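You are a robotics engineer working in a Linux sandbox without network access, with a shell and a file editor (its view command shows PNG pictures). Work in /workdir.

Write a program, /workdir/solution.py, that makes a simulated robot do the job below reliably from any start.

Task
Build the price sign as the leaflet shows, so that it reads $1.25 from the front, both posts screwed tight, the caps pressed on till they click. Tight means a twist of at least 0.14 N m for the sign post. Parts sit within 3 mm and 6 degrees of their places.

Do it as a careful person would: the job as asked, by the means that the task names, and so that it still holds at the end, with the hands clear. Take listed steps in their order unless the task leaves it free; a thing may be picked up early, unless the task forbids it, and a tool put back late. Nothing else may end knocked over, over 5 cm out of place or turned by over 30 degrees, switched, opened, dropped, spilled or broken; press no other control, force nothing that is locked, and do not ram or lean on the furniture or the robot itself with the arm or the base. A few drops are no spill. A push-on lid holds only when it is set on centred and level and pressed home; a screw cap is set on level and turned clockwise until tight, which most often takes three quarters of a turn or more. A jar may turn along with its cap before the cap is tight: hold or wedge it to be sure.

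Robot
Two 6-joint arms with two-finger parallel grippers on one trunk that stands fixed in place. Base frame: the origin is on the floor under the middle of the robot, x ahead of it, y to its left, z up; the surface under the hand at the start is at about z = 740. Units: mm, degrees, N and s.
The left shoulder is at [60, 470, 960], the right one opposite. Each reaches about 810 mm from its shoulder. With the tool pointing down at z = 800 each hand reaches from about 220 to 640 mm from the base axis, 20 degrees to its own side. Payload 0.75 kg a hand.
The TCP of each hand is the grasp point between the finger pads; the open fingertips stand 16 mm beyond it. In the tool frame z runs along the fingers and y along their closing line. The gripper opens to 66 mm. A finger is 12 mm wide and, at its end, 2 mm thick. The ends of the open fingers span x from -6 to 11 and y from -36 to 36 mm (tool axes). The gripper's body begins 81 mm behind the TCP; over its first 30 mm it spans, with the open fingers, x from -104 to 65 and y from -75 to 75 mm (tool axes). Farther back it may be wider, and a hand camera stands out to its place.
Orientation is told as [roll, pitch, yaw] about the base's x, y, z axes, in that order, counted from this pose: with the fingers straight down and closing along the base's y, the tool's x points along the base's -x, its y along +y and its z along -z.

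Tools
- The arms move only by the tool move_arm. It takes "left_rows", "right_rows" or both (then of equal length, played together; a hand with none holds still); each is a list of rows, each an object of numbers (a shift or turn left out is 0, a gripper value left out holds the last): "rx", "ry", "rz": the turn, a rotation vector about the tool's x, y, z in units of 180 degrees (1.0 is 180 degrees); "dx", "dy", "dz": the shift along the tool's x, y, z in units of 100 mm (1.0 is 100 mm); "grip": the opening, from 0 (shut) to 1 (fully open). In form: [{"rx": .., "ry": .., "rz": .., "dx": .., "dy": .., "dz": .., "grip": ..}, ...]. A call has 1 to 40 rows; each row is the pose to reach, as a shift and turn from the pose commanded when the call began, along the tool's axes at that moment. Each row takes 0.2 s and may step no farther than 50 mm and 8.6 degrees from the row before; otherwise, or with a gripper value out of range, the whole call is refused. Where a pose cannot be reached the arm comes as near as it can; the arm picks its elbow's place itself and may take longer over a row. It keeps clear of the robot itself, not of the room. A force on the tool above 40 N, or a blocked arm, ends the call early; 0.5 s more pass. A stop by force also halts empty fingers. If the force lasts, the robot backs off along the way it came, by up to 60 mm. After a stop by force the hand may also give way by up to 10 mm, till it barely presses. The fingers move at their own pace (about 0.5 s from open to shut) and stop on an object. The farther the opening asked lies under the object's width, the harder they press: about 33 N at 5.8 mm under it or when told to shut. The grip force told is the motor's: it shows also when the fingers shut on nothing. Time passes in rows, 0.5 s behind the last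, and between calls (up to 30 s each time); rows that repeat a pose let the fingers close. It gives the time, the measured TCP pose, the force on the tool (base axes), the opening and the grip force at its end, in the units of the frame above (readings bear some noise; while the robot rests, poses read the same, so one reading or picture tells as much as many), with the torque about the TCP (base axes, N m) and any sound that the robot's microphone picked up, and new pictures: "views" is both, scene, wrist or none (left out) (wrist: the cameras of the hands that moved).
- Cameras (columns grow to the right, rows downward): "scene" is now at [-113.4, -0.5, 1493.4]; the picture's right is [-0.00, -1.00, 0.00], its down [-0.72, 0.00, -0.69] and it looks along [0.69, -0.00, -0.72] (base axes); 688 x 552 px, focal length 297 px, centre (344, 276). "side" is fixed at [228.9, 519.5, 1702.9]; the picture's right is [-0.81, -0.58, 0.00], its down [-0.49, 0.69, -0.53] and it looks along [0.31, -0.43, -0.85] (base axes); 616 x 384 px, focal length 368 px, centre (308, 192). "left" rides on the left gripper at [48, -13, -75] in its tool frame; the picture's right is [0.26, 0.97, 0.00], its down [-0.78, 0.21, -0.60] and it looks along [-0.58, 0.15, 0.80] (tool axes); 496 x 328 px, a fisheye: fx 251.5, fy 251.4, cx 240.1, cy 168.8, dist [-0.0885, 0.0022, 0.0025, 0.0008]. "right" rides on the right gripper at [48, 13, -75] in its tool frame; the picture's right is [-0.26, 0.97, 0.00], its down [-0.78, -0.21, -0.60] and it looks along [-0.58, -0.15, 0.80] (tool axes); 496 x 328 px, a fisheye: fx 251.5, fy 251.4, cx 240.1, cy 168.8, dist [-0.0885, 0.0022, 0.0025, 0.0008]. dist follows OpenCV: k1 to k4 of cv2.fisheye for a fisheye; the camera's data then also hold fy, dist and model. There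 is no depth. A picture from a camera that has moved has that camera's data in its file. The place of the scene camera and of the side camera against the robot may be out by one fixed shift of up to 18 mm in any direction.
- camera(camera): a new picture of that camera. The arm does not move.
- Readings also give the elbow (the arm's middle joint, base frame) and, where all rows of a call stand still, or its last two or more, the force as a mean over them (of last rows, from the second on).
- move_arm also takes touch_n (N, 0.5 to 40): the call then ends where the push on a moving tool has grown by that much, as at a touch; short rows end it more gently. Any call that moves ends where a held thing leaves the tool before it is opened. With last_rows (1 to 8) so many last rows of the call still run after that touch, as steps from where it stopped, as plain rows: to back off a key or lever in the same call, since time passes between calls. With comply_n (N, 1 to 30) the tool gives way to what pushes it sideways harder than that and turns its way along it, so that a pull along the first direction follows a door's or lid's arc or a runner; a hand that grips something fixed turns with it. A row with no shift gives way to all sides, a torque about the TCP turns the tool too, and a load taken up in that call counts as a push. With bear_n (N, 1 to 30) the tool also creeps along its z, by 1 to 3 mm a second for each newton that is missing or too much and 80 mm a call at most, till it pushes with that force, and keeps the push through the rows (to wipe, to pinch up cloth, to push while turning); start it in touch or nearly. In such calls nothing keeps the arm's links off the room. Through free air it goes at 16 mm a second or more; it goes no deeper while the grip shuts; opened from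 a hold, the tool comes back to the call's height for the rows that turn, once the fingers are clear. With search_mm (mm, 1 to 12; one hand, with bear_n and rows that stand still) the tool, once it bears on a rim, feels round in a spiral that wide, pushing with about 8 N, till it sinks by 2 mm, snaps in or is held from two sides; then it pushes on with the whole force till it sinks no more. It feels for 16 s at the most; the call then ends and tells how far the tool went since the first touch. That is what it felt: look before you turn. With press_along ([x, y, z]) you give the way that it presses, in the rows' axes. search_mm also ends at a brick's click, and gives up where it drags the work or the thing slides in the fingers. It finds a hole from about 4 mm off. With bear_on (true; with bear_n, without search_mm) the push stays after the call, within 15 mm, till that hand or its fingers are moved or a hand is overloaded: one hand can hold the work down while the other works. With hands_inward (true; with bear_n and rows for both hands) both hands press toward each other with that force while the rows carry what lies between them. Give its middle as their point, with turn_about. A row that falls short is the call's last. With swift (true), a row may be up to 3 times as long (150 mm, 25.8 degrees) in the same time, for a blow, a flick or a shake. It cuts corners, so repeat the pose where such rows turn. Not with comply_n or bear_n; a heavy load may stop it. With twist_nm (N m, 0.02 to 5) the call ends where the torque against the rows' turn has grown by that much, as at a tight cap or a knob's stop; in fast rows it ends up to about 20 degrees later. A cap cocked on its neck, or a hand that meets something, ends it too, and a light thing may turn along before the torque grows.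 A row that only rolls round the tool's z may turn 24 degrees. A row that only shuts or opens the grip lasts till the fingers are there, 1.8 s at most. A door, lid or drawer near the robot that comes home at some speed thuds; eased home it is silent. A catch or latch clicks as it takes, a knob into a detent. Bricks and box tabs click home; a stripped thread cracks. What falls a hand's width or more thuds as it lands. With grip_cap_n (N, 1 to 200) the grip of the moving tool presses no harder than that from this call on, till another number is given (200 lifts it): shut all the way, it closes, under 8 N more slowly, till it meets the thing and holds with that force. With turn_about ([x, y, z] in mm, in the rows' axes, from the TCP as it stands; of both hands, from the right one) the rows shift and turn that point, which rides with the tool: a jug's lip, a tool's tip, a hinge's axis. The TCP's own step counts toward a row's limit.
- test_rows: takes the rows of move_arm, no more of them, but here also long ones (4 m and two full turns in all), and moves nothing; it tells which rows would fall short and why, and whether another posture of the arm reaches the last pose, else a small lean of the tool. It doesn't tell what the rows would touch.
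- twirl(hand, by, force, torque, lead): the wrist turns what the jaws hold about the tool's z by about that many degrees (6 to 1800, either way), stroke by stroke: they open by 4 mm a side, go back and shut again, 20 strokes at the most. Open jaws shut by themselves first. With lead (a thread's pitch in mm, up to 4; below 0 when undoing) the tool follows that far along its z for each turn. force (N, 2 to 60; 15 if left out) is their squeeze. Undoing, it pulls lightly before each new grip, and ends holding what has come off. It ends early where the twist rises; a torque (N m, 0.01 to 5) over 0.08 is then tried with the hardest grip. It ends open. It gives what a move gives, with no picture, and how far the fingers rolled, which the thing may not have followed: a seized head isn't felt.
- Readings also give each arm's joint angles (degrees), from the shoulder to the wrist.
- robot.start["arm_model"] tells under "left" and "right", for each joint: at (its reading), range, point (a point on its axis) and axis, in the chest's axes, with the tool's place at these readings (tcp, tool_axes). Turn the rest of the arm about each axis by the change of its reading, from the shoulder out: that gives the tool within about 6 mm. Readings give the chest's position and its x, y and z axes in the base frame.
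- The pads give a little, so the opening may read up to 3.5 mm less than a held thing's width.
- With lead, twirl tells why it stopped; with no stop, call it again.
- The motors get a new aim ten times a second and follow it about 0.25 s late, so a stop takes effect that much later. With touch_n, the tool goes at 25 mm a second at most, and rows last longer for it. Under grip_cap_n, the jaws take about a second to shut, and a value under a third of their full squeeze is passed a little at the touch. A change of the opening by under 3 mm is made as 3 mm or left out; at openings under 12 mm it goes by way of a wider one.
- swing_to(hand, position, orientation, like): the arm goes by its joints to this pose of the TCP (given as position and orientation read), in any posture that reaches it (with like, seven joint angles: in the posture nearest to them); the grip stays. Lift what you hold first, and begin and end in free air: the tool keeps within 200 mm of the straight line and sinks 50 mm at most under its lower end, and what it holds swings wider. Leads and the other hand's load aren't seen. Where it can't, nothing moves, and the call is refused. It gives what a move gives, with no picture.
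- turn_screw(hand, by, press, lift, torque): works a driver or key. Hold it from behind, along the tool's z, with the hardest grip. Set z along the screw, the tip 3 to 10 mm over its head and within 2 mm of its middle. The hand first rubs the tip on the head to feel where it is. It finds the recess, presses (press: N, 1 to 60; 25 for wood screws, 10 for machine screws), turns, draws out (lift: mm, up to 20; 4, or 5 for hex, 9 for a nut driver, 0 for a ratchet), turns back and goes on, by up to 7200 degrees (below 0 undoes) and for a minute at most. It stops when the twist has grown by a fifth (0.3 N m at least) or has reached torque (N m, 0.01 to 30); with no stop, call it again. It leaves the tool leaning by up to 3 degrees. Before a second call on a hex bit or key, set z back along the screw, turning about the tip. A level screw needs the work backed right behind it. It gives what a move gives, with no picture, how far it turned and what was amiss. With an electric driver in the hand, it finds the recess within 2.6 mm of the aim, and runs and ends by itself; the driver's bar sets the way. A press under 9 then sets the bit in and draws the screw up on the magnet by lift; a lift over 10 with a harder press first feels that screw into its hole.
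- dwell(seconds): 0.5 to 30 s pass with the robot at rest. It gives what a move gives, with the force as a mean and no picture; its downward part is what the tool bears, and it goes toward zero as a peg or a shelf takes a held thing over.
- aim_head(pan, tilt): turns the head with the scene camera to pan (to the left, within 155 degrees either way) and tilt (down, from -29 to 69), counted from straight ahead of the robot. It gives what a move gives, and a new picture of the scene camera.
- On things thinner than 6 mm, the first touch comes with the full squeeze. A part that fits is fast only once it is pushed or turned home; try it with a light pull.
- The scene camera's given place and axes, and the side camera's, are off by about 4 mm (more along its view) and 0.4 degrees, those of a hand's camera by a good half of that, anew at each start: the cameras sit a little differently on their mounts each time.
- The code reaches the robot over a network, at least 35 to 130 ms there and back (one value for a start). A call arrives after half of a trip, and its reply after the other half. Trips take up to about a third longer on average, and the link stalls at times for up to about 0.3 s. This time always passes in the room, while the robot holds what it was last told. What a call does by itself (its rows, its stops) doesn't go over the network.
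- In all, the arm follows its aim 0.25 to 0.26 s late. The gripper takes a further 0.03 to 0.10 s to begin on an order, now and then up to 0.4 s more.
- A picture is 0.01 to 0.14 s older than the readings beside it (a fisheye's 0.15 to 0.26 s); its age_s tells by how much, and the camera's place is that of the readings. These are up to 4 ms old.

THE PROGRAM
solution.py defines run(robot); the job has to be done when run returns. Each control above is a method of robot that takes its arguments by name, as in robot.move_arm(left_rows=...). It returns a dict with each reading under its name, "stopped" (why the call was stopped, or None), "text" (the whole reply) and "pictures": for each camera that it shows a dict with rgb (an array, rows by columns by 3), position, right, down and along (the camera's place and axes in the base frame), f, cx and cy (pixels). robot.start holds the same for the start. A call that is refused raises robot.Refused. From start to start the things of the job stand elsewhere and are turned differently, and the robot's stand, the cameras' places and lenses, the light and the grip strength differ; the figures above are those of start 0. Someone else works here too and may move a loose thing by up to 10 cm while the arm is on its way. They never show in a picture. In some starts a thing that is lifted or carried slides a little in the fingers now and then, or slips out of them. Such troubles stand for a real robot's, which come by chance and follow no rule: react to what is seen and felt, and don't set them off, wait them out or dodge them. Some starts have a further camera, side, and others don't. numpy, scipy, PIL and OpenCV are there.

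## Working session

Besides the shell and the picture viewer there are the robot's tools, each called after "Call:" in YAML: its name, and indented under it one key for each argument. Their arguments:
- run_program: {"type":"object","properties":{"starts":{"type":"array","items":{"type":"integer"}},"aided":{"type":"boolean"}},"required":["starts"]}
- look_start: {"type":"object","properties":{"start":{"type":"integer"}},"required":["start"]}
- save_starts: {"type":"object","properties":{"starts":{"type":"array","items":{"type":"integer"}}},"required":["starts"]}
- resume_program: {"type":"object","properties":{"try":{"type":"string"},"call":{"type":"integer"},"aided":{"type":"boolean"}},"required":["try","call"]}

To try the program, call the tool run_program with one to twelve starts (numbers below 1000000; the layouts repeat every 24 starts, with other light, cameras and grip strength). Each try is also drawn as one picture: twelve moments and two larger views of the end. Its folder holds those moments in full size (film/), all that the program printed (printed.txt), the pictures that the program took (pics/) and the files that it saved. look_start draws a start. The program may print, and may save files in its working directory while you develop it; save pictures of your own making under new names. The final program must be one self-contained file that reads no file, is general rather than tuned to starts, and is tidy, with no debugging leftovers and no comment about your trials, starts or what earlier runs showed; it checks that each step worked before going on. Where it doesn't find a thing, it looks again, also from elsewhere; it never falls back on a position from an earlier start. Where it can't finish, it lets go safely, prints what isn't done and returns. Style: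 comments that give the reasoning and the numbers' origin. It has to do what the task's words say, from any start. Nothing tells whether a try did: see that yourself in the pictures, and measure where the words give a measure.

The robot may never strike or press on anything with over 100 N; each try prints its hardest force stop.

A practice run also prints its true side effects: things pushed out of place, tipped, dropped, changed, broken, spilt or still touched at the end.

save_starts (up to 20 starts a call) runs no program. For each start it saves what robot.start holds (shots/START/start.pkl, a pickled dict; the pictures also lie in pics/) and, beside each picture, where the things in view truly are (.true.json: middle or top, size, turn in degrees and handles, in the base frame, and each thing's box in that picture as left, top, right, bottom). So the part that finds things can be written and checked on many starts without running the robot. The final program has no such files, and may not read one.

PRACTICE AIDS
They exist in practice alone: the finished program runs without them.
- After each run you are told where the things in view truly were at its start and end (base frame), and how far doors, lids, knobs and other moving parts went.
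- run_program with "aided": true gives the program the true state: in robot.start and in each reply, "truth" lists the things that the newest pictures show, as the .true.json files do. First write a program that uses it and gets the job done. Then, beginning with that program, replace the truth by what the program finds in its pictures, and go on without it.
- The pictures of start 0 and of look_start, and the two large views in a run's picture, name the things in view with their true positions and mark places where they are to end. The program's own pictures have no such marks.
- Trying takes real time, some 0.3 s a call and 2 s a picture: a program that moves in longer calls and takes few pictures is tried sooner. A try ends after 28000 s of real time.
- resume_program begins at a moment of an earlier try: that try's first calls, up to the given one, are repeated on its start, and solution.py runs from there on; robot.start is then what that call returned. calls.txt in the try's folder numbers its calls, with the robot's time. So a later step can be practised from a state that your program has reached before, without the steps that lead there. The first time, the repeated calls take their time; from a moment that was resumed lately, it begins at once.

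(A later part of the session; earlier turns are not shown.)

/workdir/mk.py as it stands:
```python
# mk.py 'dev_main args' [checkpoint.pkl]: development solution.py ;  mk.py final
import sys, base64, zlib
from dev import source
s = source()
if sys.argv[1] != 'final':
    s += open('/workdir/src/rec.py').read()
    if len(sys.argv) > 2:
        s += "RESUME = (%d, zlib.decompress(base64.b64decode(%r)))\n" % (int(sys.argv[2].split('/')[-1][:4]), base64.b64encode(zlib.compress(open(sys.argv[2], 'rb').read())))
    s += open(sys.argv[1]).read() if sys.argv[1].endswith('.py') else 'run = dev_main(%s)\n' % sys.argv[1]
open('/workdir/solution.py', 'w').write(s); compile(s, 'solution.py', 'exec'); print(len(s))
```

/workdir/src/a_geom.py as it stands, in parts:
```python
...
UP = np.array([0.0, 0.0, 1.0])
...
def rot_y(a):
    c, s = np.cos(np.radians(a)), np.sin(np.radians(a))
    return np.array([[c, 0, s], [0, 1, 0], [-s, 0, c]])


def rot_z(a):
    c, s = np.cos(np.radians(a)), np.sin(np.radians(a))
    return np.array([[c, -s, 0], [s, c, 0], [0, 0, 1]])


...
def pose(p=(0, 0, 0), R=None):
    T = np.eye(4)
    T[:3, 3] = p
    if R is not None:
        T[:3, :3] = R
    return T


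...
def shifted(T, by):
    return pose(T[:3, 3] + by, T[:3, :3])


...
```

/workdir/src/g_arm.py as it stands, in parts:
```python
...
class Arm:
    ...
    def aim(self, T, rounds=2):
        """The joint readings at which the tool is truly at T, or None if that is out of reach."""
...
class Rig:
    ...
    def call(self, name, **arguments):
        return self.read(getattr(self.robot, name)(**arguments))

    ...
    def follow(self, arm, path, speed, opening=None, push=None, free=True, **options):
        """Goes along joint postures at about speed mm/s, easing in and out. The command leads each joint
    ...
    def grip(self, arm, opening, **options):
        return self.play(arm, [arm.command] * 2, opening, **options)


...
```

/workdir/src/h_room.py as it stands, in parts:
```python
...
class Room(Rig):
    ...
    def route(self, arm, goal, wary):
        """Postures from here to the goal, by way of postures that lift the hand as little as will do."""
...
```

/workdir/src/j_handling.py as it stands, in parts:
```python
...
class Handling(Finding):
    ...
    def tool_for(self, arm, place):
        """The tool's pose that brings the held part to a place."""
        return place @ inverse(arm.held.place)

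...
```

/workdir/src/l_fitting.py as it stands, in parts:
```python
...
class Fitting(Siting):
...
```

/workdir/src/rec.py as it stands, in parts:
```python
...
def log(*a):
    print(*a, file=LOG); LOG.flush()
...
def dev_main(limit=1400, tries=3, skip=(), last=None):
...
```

```bash
cd /workdir && cat src/g_arm.py src/h_room.py
```

```text
# ---------------------------------------------------------------------------
# The arms: where they truly are, and how to bring them somewhere.
# ---------------------------------------------------------------------------

# How far an arm is off its readings, from fitting pictures in many postures: joint offsets, their
# change with the angle (sine, cosine), the gears' play, the arm's foot, and the tool's seat.
PLAY = np.array([0.04, 0.04, 0.04, 0.22, 0.08, 0.26])
ARM_SIGMAS = np.r_[0.7, 0.7, 0.8, 1.5, 1.4, 1.6, np.full(12, 0.2), PLAY, sigmas(4.5, 0.2), sigmas(0.5, 0.2)]
# A moving joint trails its command by this many degrees (friction).
FRICTION = np.array([0.13, 0.80, 0.40, 0.10, 0.20, 0.16])
# Degrees that each joint gives for a N m, from pulling at a heavy thing.
SOFTNESS = np.array([0.8, 0.25, 0.27, 2.0, 1.3, 6.0])
# The joints' ranges, less a reserve; the elbow and the wrist are kept off their straight postures.
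LOWEST = np.array([-150.0, -95.0, 26.0, -168.0, 18.0, -168.0])
HIGHEST = np.array([150.0, 67.0, 168.0, 168.0, 120.0, 168.0])


class Stuck(Exception):
    """A step did not work; the caller looks again and retries."""


def sag(hand, q):
    """What the command must differ from q to bear the arm's weight; fitted to moves in free air."""
    J = jacobian(hand, q)
    down = -forward(hand, q)[2, :3]
    levers = down @ (J[:3] + np.radians(np.cross(J[3:].T, -110 * UP)).T) * 57.3  # of the hand's middle, mm
    return np.array([0, -0.004, -0.0015, -0.012, -0.007, 0]) * levers + (0, 0.77, 0, 0, 0, 0)


def give(hand, q, force):
    """What the command must differ from q for the tool to push with a force (base axes)."""
    return SOFTNESS * ((force @ forward(hand, q)[:3, :3]) @ jacobian(hand, q)[:3]) * 0.0573


class Arm:
    def __init__(self, hand):
        self.hand = hand
        self.errors = np.zeros(len(ARM_SIGMAS))
        self.q = self.command = self.opening = self.slots = self.camera = None
        self.lags = np.array([-FRICTION, FRICTION])  # the command's lead going down and up, learnt as it moves
        self.held = self.hold = None  # the part in the fingers and the grip on it

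    def friction(self):
        return (self.lags[1] - self.lags[0]) / 2

    def leading(self, q, lead=0.0):
        """The command that holds a posture with so many degrees of friction or strain taken up."""
        return forward(self.hand, q + sag(self.hand, q) + self.lags.mean(0) + lead)

    def bent(self, q):
        e, a = self.errors, np.radians(q)
        return q + e[:6] + e[6:12] * np.sin(a) + e[12:18] * np.cos(a) + e[18:24]

    def pose_at(self, q):
        foot = pose(SHOULDER[self.hand])
        return (foot @ nudge(self.errors[24:30]) @ inverse(foot) @ forward(self.hand, self.bent(q))
                @ nudge(self.errors[30:]))

    def refresh(self):
        self.pose = self.pose_at(self.q)

    def slope(self, size):
        J, a = jacobian(self.hand, self.bent(self.q)), np.radians(self.q)
        rows = np.zeros((6, size))
        rows[:, self.slots] = np.c_[J, J * np.sin(a), J * np.cos(a), J,
                                    transfer(shifted(self.pose, -SHOULDER[self.hand])), np.eye(6)]
        return rows

    def correct(self, step):
        self.errors = self.errors + step
        self.refresh()

    def aim(self, T, rounds=2):
        """The joint readings at which the tool is truly at T, or None if that is out of reach."""
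        read = T
        for _ in range(rounds):
            q = joints(self.hand, read)
            if q is None:
                return None
            read = read @ inverse(self.pose_at(q)) @ T
        return joints(self.hand, read)

    def solids(self, q=None, opening=None, tool=None):
        q = self.q if q is None else q
        upper, fore, _ = links(self.hand, q)
        tool, opening = self.pose_at(q) if tool is None else tool, self.opening if opening is None else opening
        return hand_solids(self.hand, tool, opening) + [(FOREARM_SOLID, fore), (UPPER_ARM_SOLID, upper)]


def reserve(q):
    """Degrees left to the nearest joint limit; below 0 if the posture is not to be used."""
    return -99.0 if q is None else float(np.minimum(q - LOWEST, HIGHEST - q).min())


def row_of(start, T):
    return dict(zip(("dx", "dy", "dz", "rx", "ry", "rz"), (gap(start, T) / sigmas(100.0, 180.0)).tolist()))


class Rig:
    """The robot's controls, with the arms' state kept up to date."""

    def __init__(self, robot):
        self.robot, self.belief, self.clicks = robot, Belief(), 0
        self.arms = {hand: Arm(hand) for hand in HANDS}
        self.left, self.right = self.arms.values()
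        for arm in self.arms.values():
            self.belief.add(arm, ARM_SIGMAS)
            arm.camera = self.belief.add(Body("camera", MOUNT[arm.hand], arm), sigmas((1.6, 1.3, 2.8), 0.25))
        self.read(robot.start)

    def other(self, arm):
        return self.arms[OTHER[arm.hand]]

    def read(self, reply):
        self.reply = reply
        heard = [line for line in reply.get("text", "").split("\n") if line.startswith("heard")]
        self.clicks += any("snap" in line or "click" in line for line in heard)
        for arm in self.arms.values():
            q = joints(arm.hand, read_pose(reply, arm.hand))
            told = np.delete(reply[arm.hand + "_joint angles"], 2)
            if q is None or np.abs(q - told).max() > 3:
                q = told
            if arm.q is not None:
                # A joint that has moved may have crossed its play.
                kept = np.exp(-np.maximum(np.abs(q - arm.q) - 0.1, 0) / 1.0)
                slots = slice(arm.slots.start + 18, arm.slots.start + 24)
                self.belief.rewrite(slots, np.eye(len(self.belief.spread))[slots] * kept[:, None],
                                    PLAY * np.sqrt(1 - kept ** 2))
                arm.errors[18:24] *= kept
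                # What the model of the errors leaves out grows with the way that the joints go.
                index = arm.slots.start + np.arange(6)
                self.belief.spread[index, index] += 0.012 ** 2 * np.minimum(np.abs(q - arm.q), 60)
            arm.q, arm.opening = q, reply[arm.hand + "_grip_width"]
            arm.refresh()
        return reply

    def call(self, name, **arguments):
        return self.read(getattr(self.robot, name)(**arguments))

    def swing(self, arm, q):
        """A move by the joints through free air; after it the commanded pose is known."""
        arm.command = T = arm.leading(q)
        self.call("swing_to", hand=arm.hand, position=T[:3, 3].tolist(), like=np.insert(q, 2, 0).tolist(),
                  orientation=Rotation.from_matrix(T[:3, :3] @ DOWN).as_euler("xyz", degrees=True).tolist())

    def play(self, arm, commands, opening=None, **options):
        """Sends commanded poses as rows. Gives why the call stopped, or None."""
        for first in range(0, len(commands), 40):
            part = commands[first:first + 40]
            rows = [row_of(arm.command, T) for T in part]
            if opening is not None:
                rows[0]["grip"] = float(np.clip(opening / FULL_OPENING, 0, 1))
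            reply = self.call("move_arm", **{arm.hand + "_rows": rows}, **options)
            arm.command = part[-1]
            if reply["stopped"]:
                self.anchor(arm)
                return reply["stopped"]
        return None

    def anchor(self, arm):
        """After a stop the commanded pose is only roughly the measured one; a swing on the spot fixes it."""
        measured = read_pose(self.reply, arm.hand)
        try:
            self.swing(arm, arm.q)
        except self.robot.Refused:
            arm.command = measured

    def follow(self, arm, path, speed, opening=None, push=None, free=True, **options):
        """Goes along joint postures at about speed mm/s, easing in and out. The command leads each joint
        by its sag and by its friction in the direction it moves, so that the arm arrives where asked.
        push is a force that the tool is to exert on the way; only free moves teach about the friction."""
        if any(q is None for q in path):
            raise Stuck("a move is out of the %s arm's reach" % arm.hand)
        hand, path = arm.hand, np.array([arm.q, *path])
        poses = [forward(hand, q) for q in path]
        steps = np.array([gap(A, B) for A, B in zip(poses, poses[1:])])
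        # In rows of 0.2 s; a degree counts as 5 mm, which keeps the turns within the rows' limit.
        rows = np.r_[0, np.cumsum(np.maximum(length(steps[:, :3]), 5 * length(steps[:, 3:])) + 1e-6)] / (0.2 * speed)
        count = int(np.ceil(rows[-1] + min(rows[-1], 2.0)))
        ease = np.minimum(np.arange(count) + 1, np.arange(count, 0, -1)).clip(max=3)
        way = np.array([np.interp(np.cumsum(ease) / ease.sum() * rows[-1], rows, column) for column in path.T]).T
        stops = [(arm.q, np.zeros(6))]
        for q in way:
            at, heading = stops[-1]
            # Starting a joint scatters it by 0.12 degrees, so for less it is left alone.
            moves = (np.abs(q - at) > 0.12) | (np.sign(q - at) * heading > 0)
            stops.append((np.where(moves, q, at), np.where(moves, np.sign(q - at), heading)))
        headings = np.array([heading for _, heading in stops])
        # Most of the friction is taken up before a joint sets out, since a long row is aimed less exactly.
        waiting, commands = 0.7 * headings[np.abs(headings).argmax(0), range(6)], []
        for at, heading in stops:
            strain = np.zeros(6) if push is None else give(hand, at, push)
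            lead = np.where(heading != 0, heading, waiting + (waiting == 0) * np.clip(strain / FRICTION, -1, 1))
            commands.append(arm.leading(at, lead * arm.friction() + strain))
        stopped = self.play(arm, in_steps(arm.command, commands), opening, **options)
        miss = (at - arm.q) * np.abs(heading)
        if free and not stopped and np.abs(miss).max() < 2.0:
            # Half of a miss is the scatter of single moves; a quarter holds for the other direction too.
            arm.lags = arm.lags + miss * np.where([heading < 0, heading > 0], 0.5, 0.25)
            friction = np.clip(arm.friction(), 0.5 * FRICTION, 2 * FRICTION)
            arm.lags = np.clip(arm.lags.mean(0), -2.5, 2.5) + np.outer((-1, 1), friction)
        return stopped

    def line(self, arm, goal, start=None, step=12.0):
        """Postures along the straight way to a true tool pose, or None if one is out of reach."""
        start = arm.pose if start is None else start
        way = gap(start, goal)
        count = int(max(length(way[:3]), 3 * length(way[3:])) / step) + 1
        path = [arm.aim(between(start, goal, (i + 1) / count)) for i in range(count)]
        return None if any(reserve(q) < -6 for q in path) else path

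    def slide(self, arm, goal, speed=60.0, opening=None, **options):
        path = self.line(arm, goal)
        if path is None:
            raise Stuck("a straight move is out of reach")
        return self.follow(arm, path, speed, opening, **options)

    def relax(self, arm):
        """Takes the strain off the arm, so that it does not spring when it lets go."""
        self.play(arm, in_steps(arm.command, [arm.leading(arm.q)]))

    def grip(self, arm, opening, **options):
        return self.play(arm, [arm.command] * 2, opening, **options)


def in_steps(start, commands):
    """The same commands, with rows put in between where a step would come near a row's 50 mm or 8.6 degrees."""
    rows = []
    for T in commands:
        way = gap(start, T)
        count = int(max(length(way[:3]) / 48, length(way[3:]) / 8.3)) + 1
        rows += [between(start, T, (i + 1) / count) for i in range(count)]
        start = T
    return rows


# ---------------------------------------------------------------------------
# The room: what is in the way, free paths, and looking.
# ---------------------------------------------------------------------------

# The robot's own deck, the wall on the left at its nearest, and the leaflets that lean back behind the kit.
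FIXTURES = [(Shape().block((-400, 185), (-700, 700), (600, 835), 60), pose()),
            (Shape().block((-400, 1100), (648, 800), (600, 1600), 200), pose()),
            (Shape().solid([(x, y, z) for x, z in ((748, TABLE), (1000, TABLE), (880, 1015), (1000, 1015))
                            for y in (-280, 400)], 60), pose())]
NEIGHBOUR_KIT = Shape().block((270, 1000), (-330, 330), (0, 150), 60)  # in the tile rack's frame
# A standing post tips at a touch, so it is given a berth: a wide one on long moves, which are the least exact.
POST_BERTH = {wary: Shape().pillar(0, 0, 40 if wary else 20, 0, POST_TOP + 10) for wary in (False, True)}
REST = {hand: joints(hand, pose((265, -ROLL_SIGN[hand] * 430, 1040), tool_axes())) for hand in HANDS}


class Room(Rig):
    def __init__(self, robot):
        super().__init__(robot)
        self.bodies = []

    def add(self, kind, place, sigma, parent=None):
        self.bodies.append(self.belief.add(Body(kind, place, parent), sigma))
        return self.bodies[-1]

    def all(self, *kinds):
        return [body for body in self.bodies if body.kind in kinds]

    def obstacles(self, arm, skip=(), wary=False, other_arm=True):
        """What the arm must not touch."""
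        found = FIXTURES + [(NEIGHBOUR_KIT, rack.pose) for rack in self.all("rack")]
        for body in self.bodies:
            if body not in skip and not body.rides_on(arm) and (other_arm or not body.rides_on(self.other(arm))):
                loose_post = body.kind == "post" and body.parent is None
                found.append((POST_BERTH[wary] if loose_post else body.shape, body.pose))
        return found + self.other(arm).solids() if other_arm else found

    def room(self, arm, q, obstacles, far, opening=None):
        """The clearance of the arm, and of what it holds, in a posture."""
        solids = arm.solids(q, opening)
        if arm.held is not None:
            solids.append((arm.held.shape, arm.pose_at(q) @ arm.held.place))
        return clearance(solids, obstacles, min(far, above_table(solids)))

    def free(self, arm, path, obstacles, margin, ends):
        """Whether a path of postures keeps the margin; over its ends it may be as tight as they are."""
        tools = [forward(arm.hand, q) for q in path]
        travel = np.cumsum([length((B - A)[:2, 3]) + 2 * length(gap(A, B)[3:]) for A, B in zip(tools[:1] + tools, tools)])
        needed = np.minimum(margin, np.minimum(ends[0] + 0.1 * travel, ends[1] + 0.1 * (travel[-1] - travel)) - 2)
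        order = sorted(range(len(path)), key=lambda i: i % 4)
        return all(self.room(arm, path[i], obstacles, margin) >= needed[i] for i in order)

    def route(self, arm, goal, wary):
        """Postures from here to the goal, by way of postures that lift the hand as little as will do."""
        obstacles, margin = self.obstacles(arm, wary=wary), 35 if wary else 14
        ends = [self.room(arm, q, obstacles, margin) for q in (arm.q, goal)]
        if wary and min(ends) < 0:
            obstacles = self.obstacles(arm)
            ends = [self.room(arm, q, obstacles, margin) for q in (arm.q, goal)]
        # The hand is wide, so it may have to roll before it sets out or after it has arrived.
        detours = (lambda a, b: [], lambda a, b: [np.r_[a[:5], b[5]]], lambda a, b: [np.r_[b[:5], a[5]]])
        for (back, lifts), detour in itertools.product(((0, (40, 80, 130)), (0, (40,)), (50, (40, 80))), detours):
            up, down = ladder(arm.hand, arm.q, back, lifts), ladder(arm.hand, goal, 0, lifts)
            for i, j in sorted(itertools.product(range(len(up)), range(len(down))), key=sum):
                path = joint_line(up[:i + 1] + detour(up[i], down[j]) + down[j::-1])
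                if self.free(arm, path, obstacles, margin, ends):
                    return path[1:]
        return None

    def travel(self, arm, goal, opening=None, onward=0.0):
        """Goes to a posture or a true tool pose by a free path. The other arm gives way, also for
        the stretch that the tool is to go onward from there."""
        q = arm.aim(goal) if np.ndim(goal) == 2 else goal
        if reserve(q) < -6:
            raise Stuck("a pose is out of the %s arm's reach" % arm.hand)
        self.make_room(arm, [q, joints(arm.hand, forward(arm.hand, q) @ pose((0, 0, onward)))])
        path = self.route(arm, q, True)
        if path is None:
            self.withdraw(self.other(arm))
            path = self.route(arm, q, True) or self.route(arm, q, False)
        if path is None:
            raise Stuck("no free path for the %s arm" % arm.hand)
        stopped = self.follow(arm, path, 150 if arm.held else 200, opening)
        if stopped:
            raise Stuck("the %s arm was stopped: %s" % (arm.hand, stopped))

    def make_room(self, arm, postures):
        other = self.other(arm)
        if any(clearance(arm.solids(q, FULL_OPENING), other.solids(), 40) < 40 for q in postures if q is not None):
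            self.withdraw(other)

    def withdraw(self, arm):
        if np.abs(arm.q - REST[arm.hand]).max() < 5:
            return
        path = self.route(arm, REST[arm.hand], True) or self.route(arm, REST[arm.hand], False)
        if path is None or self.follow(arm, path, 200):
            raise Stuck("the %s arm could not withdraw" % arm.hand)

    def picture(self, arm):
        view = View(self.robot.camera(camera=arm.hand)["pictures"][arm.hand])
        mask_fingers(view, arm.camera.place, arm.opening)
        return view

    def riders(self, body):
        return [other for other in self.bodies if other is not body and other.rides_on(body)]

    def whole(self, body):
        """The shape of a body with all that stands in it. These parts are square to it, or turned about."""
        shape = Shape()
        for part in [body] + self.riders(body):
            shape.join(part.shape, gap(body.pose, part.pose)[:3])
        return shape

    def hiders(self, camera, body, whole=False):
        found = [(other.shape, other.pose) for other in self.bodies
                 if not (other is body or other.missing or whole and other.rides_on(body))]
        for arm in self.arms.values():
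            if arm is not camera.parent:
                found += [solid for solid in arm.solids() if solid[0] is not LENS_SOLID]
        return found + FIXTURES[:1]

    def slack(self, body):
        """How far a body may have been displaced unnoticed, as a covariance."""
        if isinstance(body.parent, Arm):  # flat pads let it slide and turn in their plane
            return spread_about(inverse(body.place), sigmas((3, 0.5, 3), (1, 6, 1)) * flushness(body))
        if body.parent is None:
            return on_table(body, 6.0, 3.0)
        return np.diag((sigmas((1.5, 1.0, 2.0), 2.0) if body.play is None else body.play) ** 2)

    def widened(self, match, view, camera, body, hiders, **options):
        """In place of a poor match, a clearly better one that has the body displaced. A held part may also have
        sunk between the pads, as far as its top stands above their ends."""
        start = place = body.place
        down = -body.pose[2, :3]
        held = carry(body.parent.pose, (0, 0, FINGERTIP))[2] if isinstance(body.parent, Arm) else np.inf
        for sunk in np.arange(0, max(carry(body.pose, body.shape.skin)[:, 2].max() - held, 1), 12):
            if match.share < 0.68:
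                body.place = start @ pose(sunk * down)
                wider = self.belief.match(view, camera, body, hiders, self.slack(body), **options)
                if wider and wider.share > max(0.7, match.share + 0.15) and len(wider.outline.pixels) > 30:
                    match, place = wider, body.place
        body.place = place
        return match

    def study(self, view, camera):
        """Fits all that a picture shows. Gives the matches."""
        back, matches = inverse(camera.pose), {}
        near = [body for body in self.bodies if not body.missing and length((back @ body.pose)[:3, 3]) < NEAR]
        # Large, clear things first: once they have placed the camera, small ones are not mistaken.
        near.sort(key=lambda body: FITTING_ORDER.index(body.kind))
        # One straight edge is easily taken for the next, so things with parts in them are first placed as a whole.
        holders = [body for body in near if body.parent is None and self.riders(body)]
        for body in holders:
            hiders, options = self.hiders(camera, body, True), dict(shape=self.whole(body), trueness=0.7)
            match = self.belief.match(view, camera, body, hiders, **options)
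            if match and len(match.outline.pixels) > 70:
                matches[body] = match = self.widened(match, view, camera, body, hiders, **options)
                if match.share > 0.6:
                    self.belief.accept(match, camera, body)
        for first_round in (True, False):
            for body in list(near):
                hiders = self.hiders(camera, body)
                match = self.belief.match(view, camera, body, hiders)
                if match is None:
                    if not first_round or matches:
                        near.remove(body)
                    continue
                if first_round and (match.share < 0.7 or match.reach > 10 and len(match.outline.pixels) < 70):
                    continue
                if body not in holders:
                    match = self.widened(match, view, camera, body, hiders)
                if match.share >= (SEEN if match.reach <= 10 else 0.6):
                    self.belief.accept(match, camera, body)
                matches.setdefault(body, match)
                near.remove(body)
        return matches

    def calibrate_camera(self, arm):
        """The open fingers show how the camera sits on the hand."""
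        view = View(self.robot.camera(camera=arm.hand)["pictures"][arm.hand])
        fingers = Shape()
        fingers.edges = np.vstack([FINGER_OUTLINE[side].edges + np.eye(14)[1] * side * arm.opening / 2
                                   for side in (-1, 1)])
        hand = self.belief.add(Body("fingers", pose(), arm), np.zeros(6))
        match = self.belief.match(view, arm.camera, hand, [], shape=fingers)
        if match and match.share > SEEN:
            self.belief.accept(match, arm.camera, hand)


NEAR = 480.0  # farther things are too small in a picture to be measured
SEEN = 0.45  # the share of a thing's outline that has to be found; clutter gives up to about 0.35


def flushness(body):
    """A card lies flush with the pads, so it is better known out of their plane than a thick part is."""
    return np.where(sigmas((0, 1, 0), (1, 0, 1)) * body.kind.endswith("card"), 0.25, 1.0)


def on_table(body, shift, angle):
    """The covariance of a thing that may have slid and turned on the table by so many mm and degrees."""
    rise, tilt = (0.1, 0.05) if upright(body.place) else (0.5, 0.5)
    angle = 0.0 if upright(body.place) and body.kind in ROUND else angle
    return spread_about(pose(R=body.place[:3, :3].T), sigmas((shift, shift, rise), (tilt, tilt, angle)))


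FITTING_ORDER = ["base", "rack", "stand", "header card", "tile rail", "grooved rail", "foot card", "tile",
                 "point tile", "cap", "post"]


def above_table(solids):
    return min(np.min(shape.skin @ T[2, :3]) + T[2, 3] for shape, T in solids) - TABLE


def ladder(hand, q, back, lifts):
    """Ever higher postures: the tool goes back along its fingers, then straight up, drawn in as far as the arm's
    reach requires; from there on the whole arm swings up."""
    T, rungs = forward(hand, q) @ pose((0, 0, -back)), [q]
    inward = unit((SHOULDER[hand] - T[:3, 3] + T[:3, 2] * WRIST_TO_TCP) * (1, 1, 0))
    for by in (0, *lifts) if back else lifts:
        lifted = (joints(hand, shifted(T, by * (UP + share * inward))) for share in (0, 0.25, 0.5))
        rungs += [p for p in lifted if reserve(p) >= min(0, reserve(q)) and np.abs(p - q).max() < 100][:1]
    while len(rungs) < 7 and rungs[-1][1] - 8 > LOWEST[1]:
        rungs.append(rungs[-1] - (0, 8, 0, 0, 0, 0))
    return rungs


def joint_line(corners):
    path = [corners[0]]
    for a, b in zip(corners, corners[1:]):
        span = np.abs(b - a) @ (9, 9, 7, 2.5, 3.5, 1.8)  # about how many mm the hand's far points move
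        if span > 1e-6:
            path += list(np.linspace(a, b, int(span / 22) + 2)[1:])
    return path if len(path) > 1 else path * 2
```

```bash
cd /workdir && cat > /tmp/ex.py <<'EOF'
_bring0, DROP = Fitting.bring, {}
def bring(self, arm, seat, *a, **k):
    if arm.held.kind == 'post' and 'done' not in DROP:
        rng = DROP.setdefault('rng', np.random.default_rng(int(abs(self.robot.start['left_position'][0]) * 1000 + self.robot.clock * 10)))
        if DROP.setdefault('first', rng.random() < 0.6) or DROP.get('seen') not in (None, arm.held):
            DROP['done'] = True
            q = arm.aim(self.tool_for(arm, seat.pose(seat.entry + 22)))
            path = self.route(arm, q, True) or self.route(arm, q, False)
            if path:
                n = int(len(path) * rng.choice((0, 0, 0.25, 0.4)))
                if n: self.follow(arm, path[:n], 150)
            for _ in range(20):
                way = rng.uniform(0, 360)
                line = self.line(arm, shifted(arm.pose, 8 * UP) @ pose(R=rot_z(way) @ rot_y(22) @ rot_z(-way)))
                if line: self.follow(arm, line, 80); break
            log('DROP at', arm.held.pose[:3, 3], arm.held.pose[:3, 2])
            self.grip(arm, 40); self.call('dwell', seconds=1.0); self.grip(arm, 0)
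        DROP['seen'] = arm.held
    return _bring0(self, arm, seat, *a, **k)
Fitting.bring = bring
run = dev_main(limit=1000, tries=6, last='screwing on the left post')
EOF
python mk.py /tmp/ex.py
```

```text
156593
```

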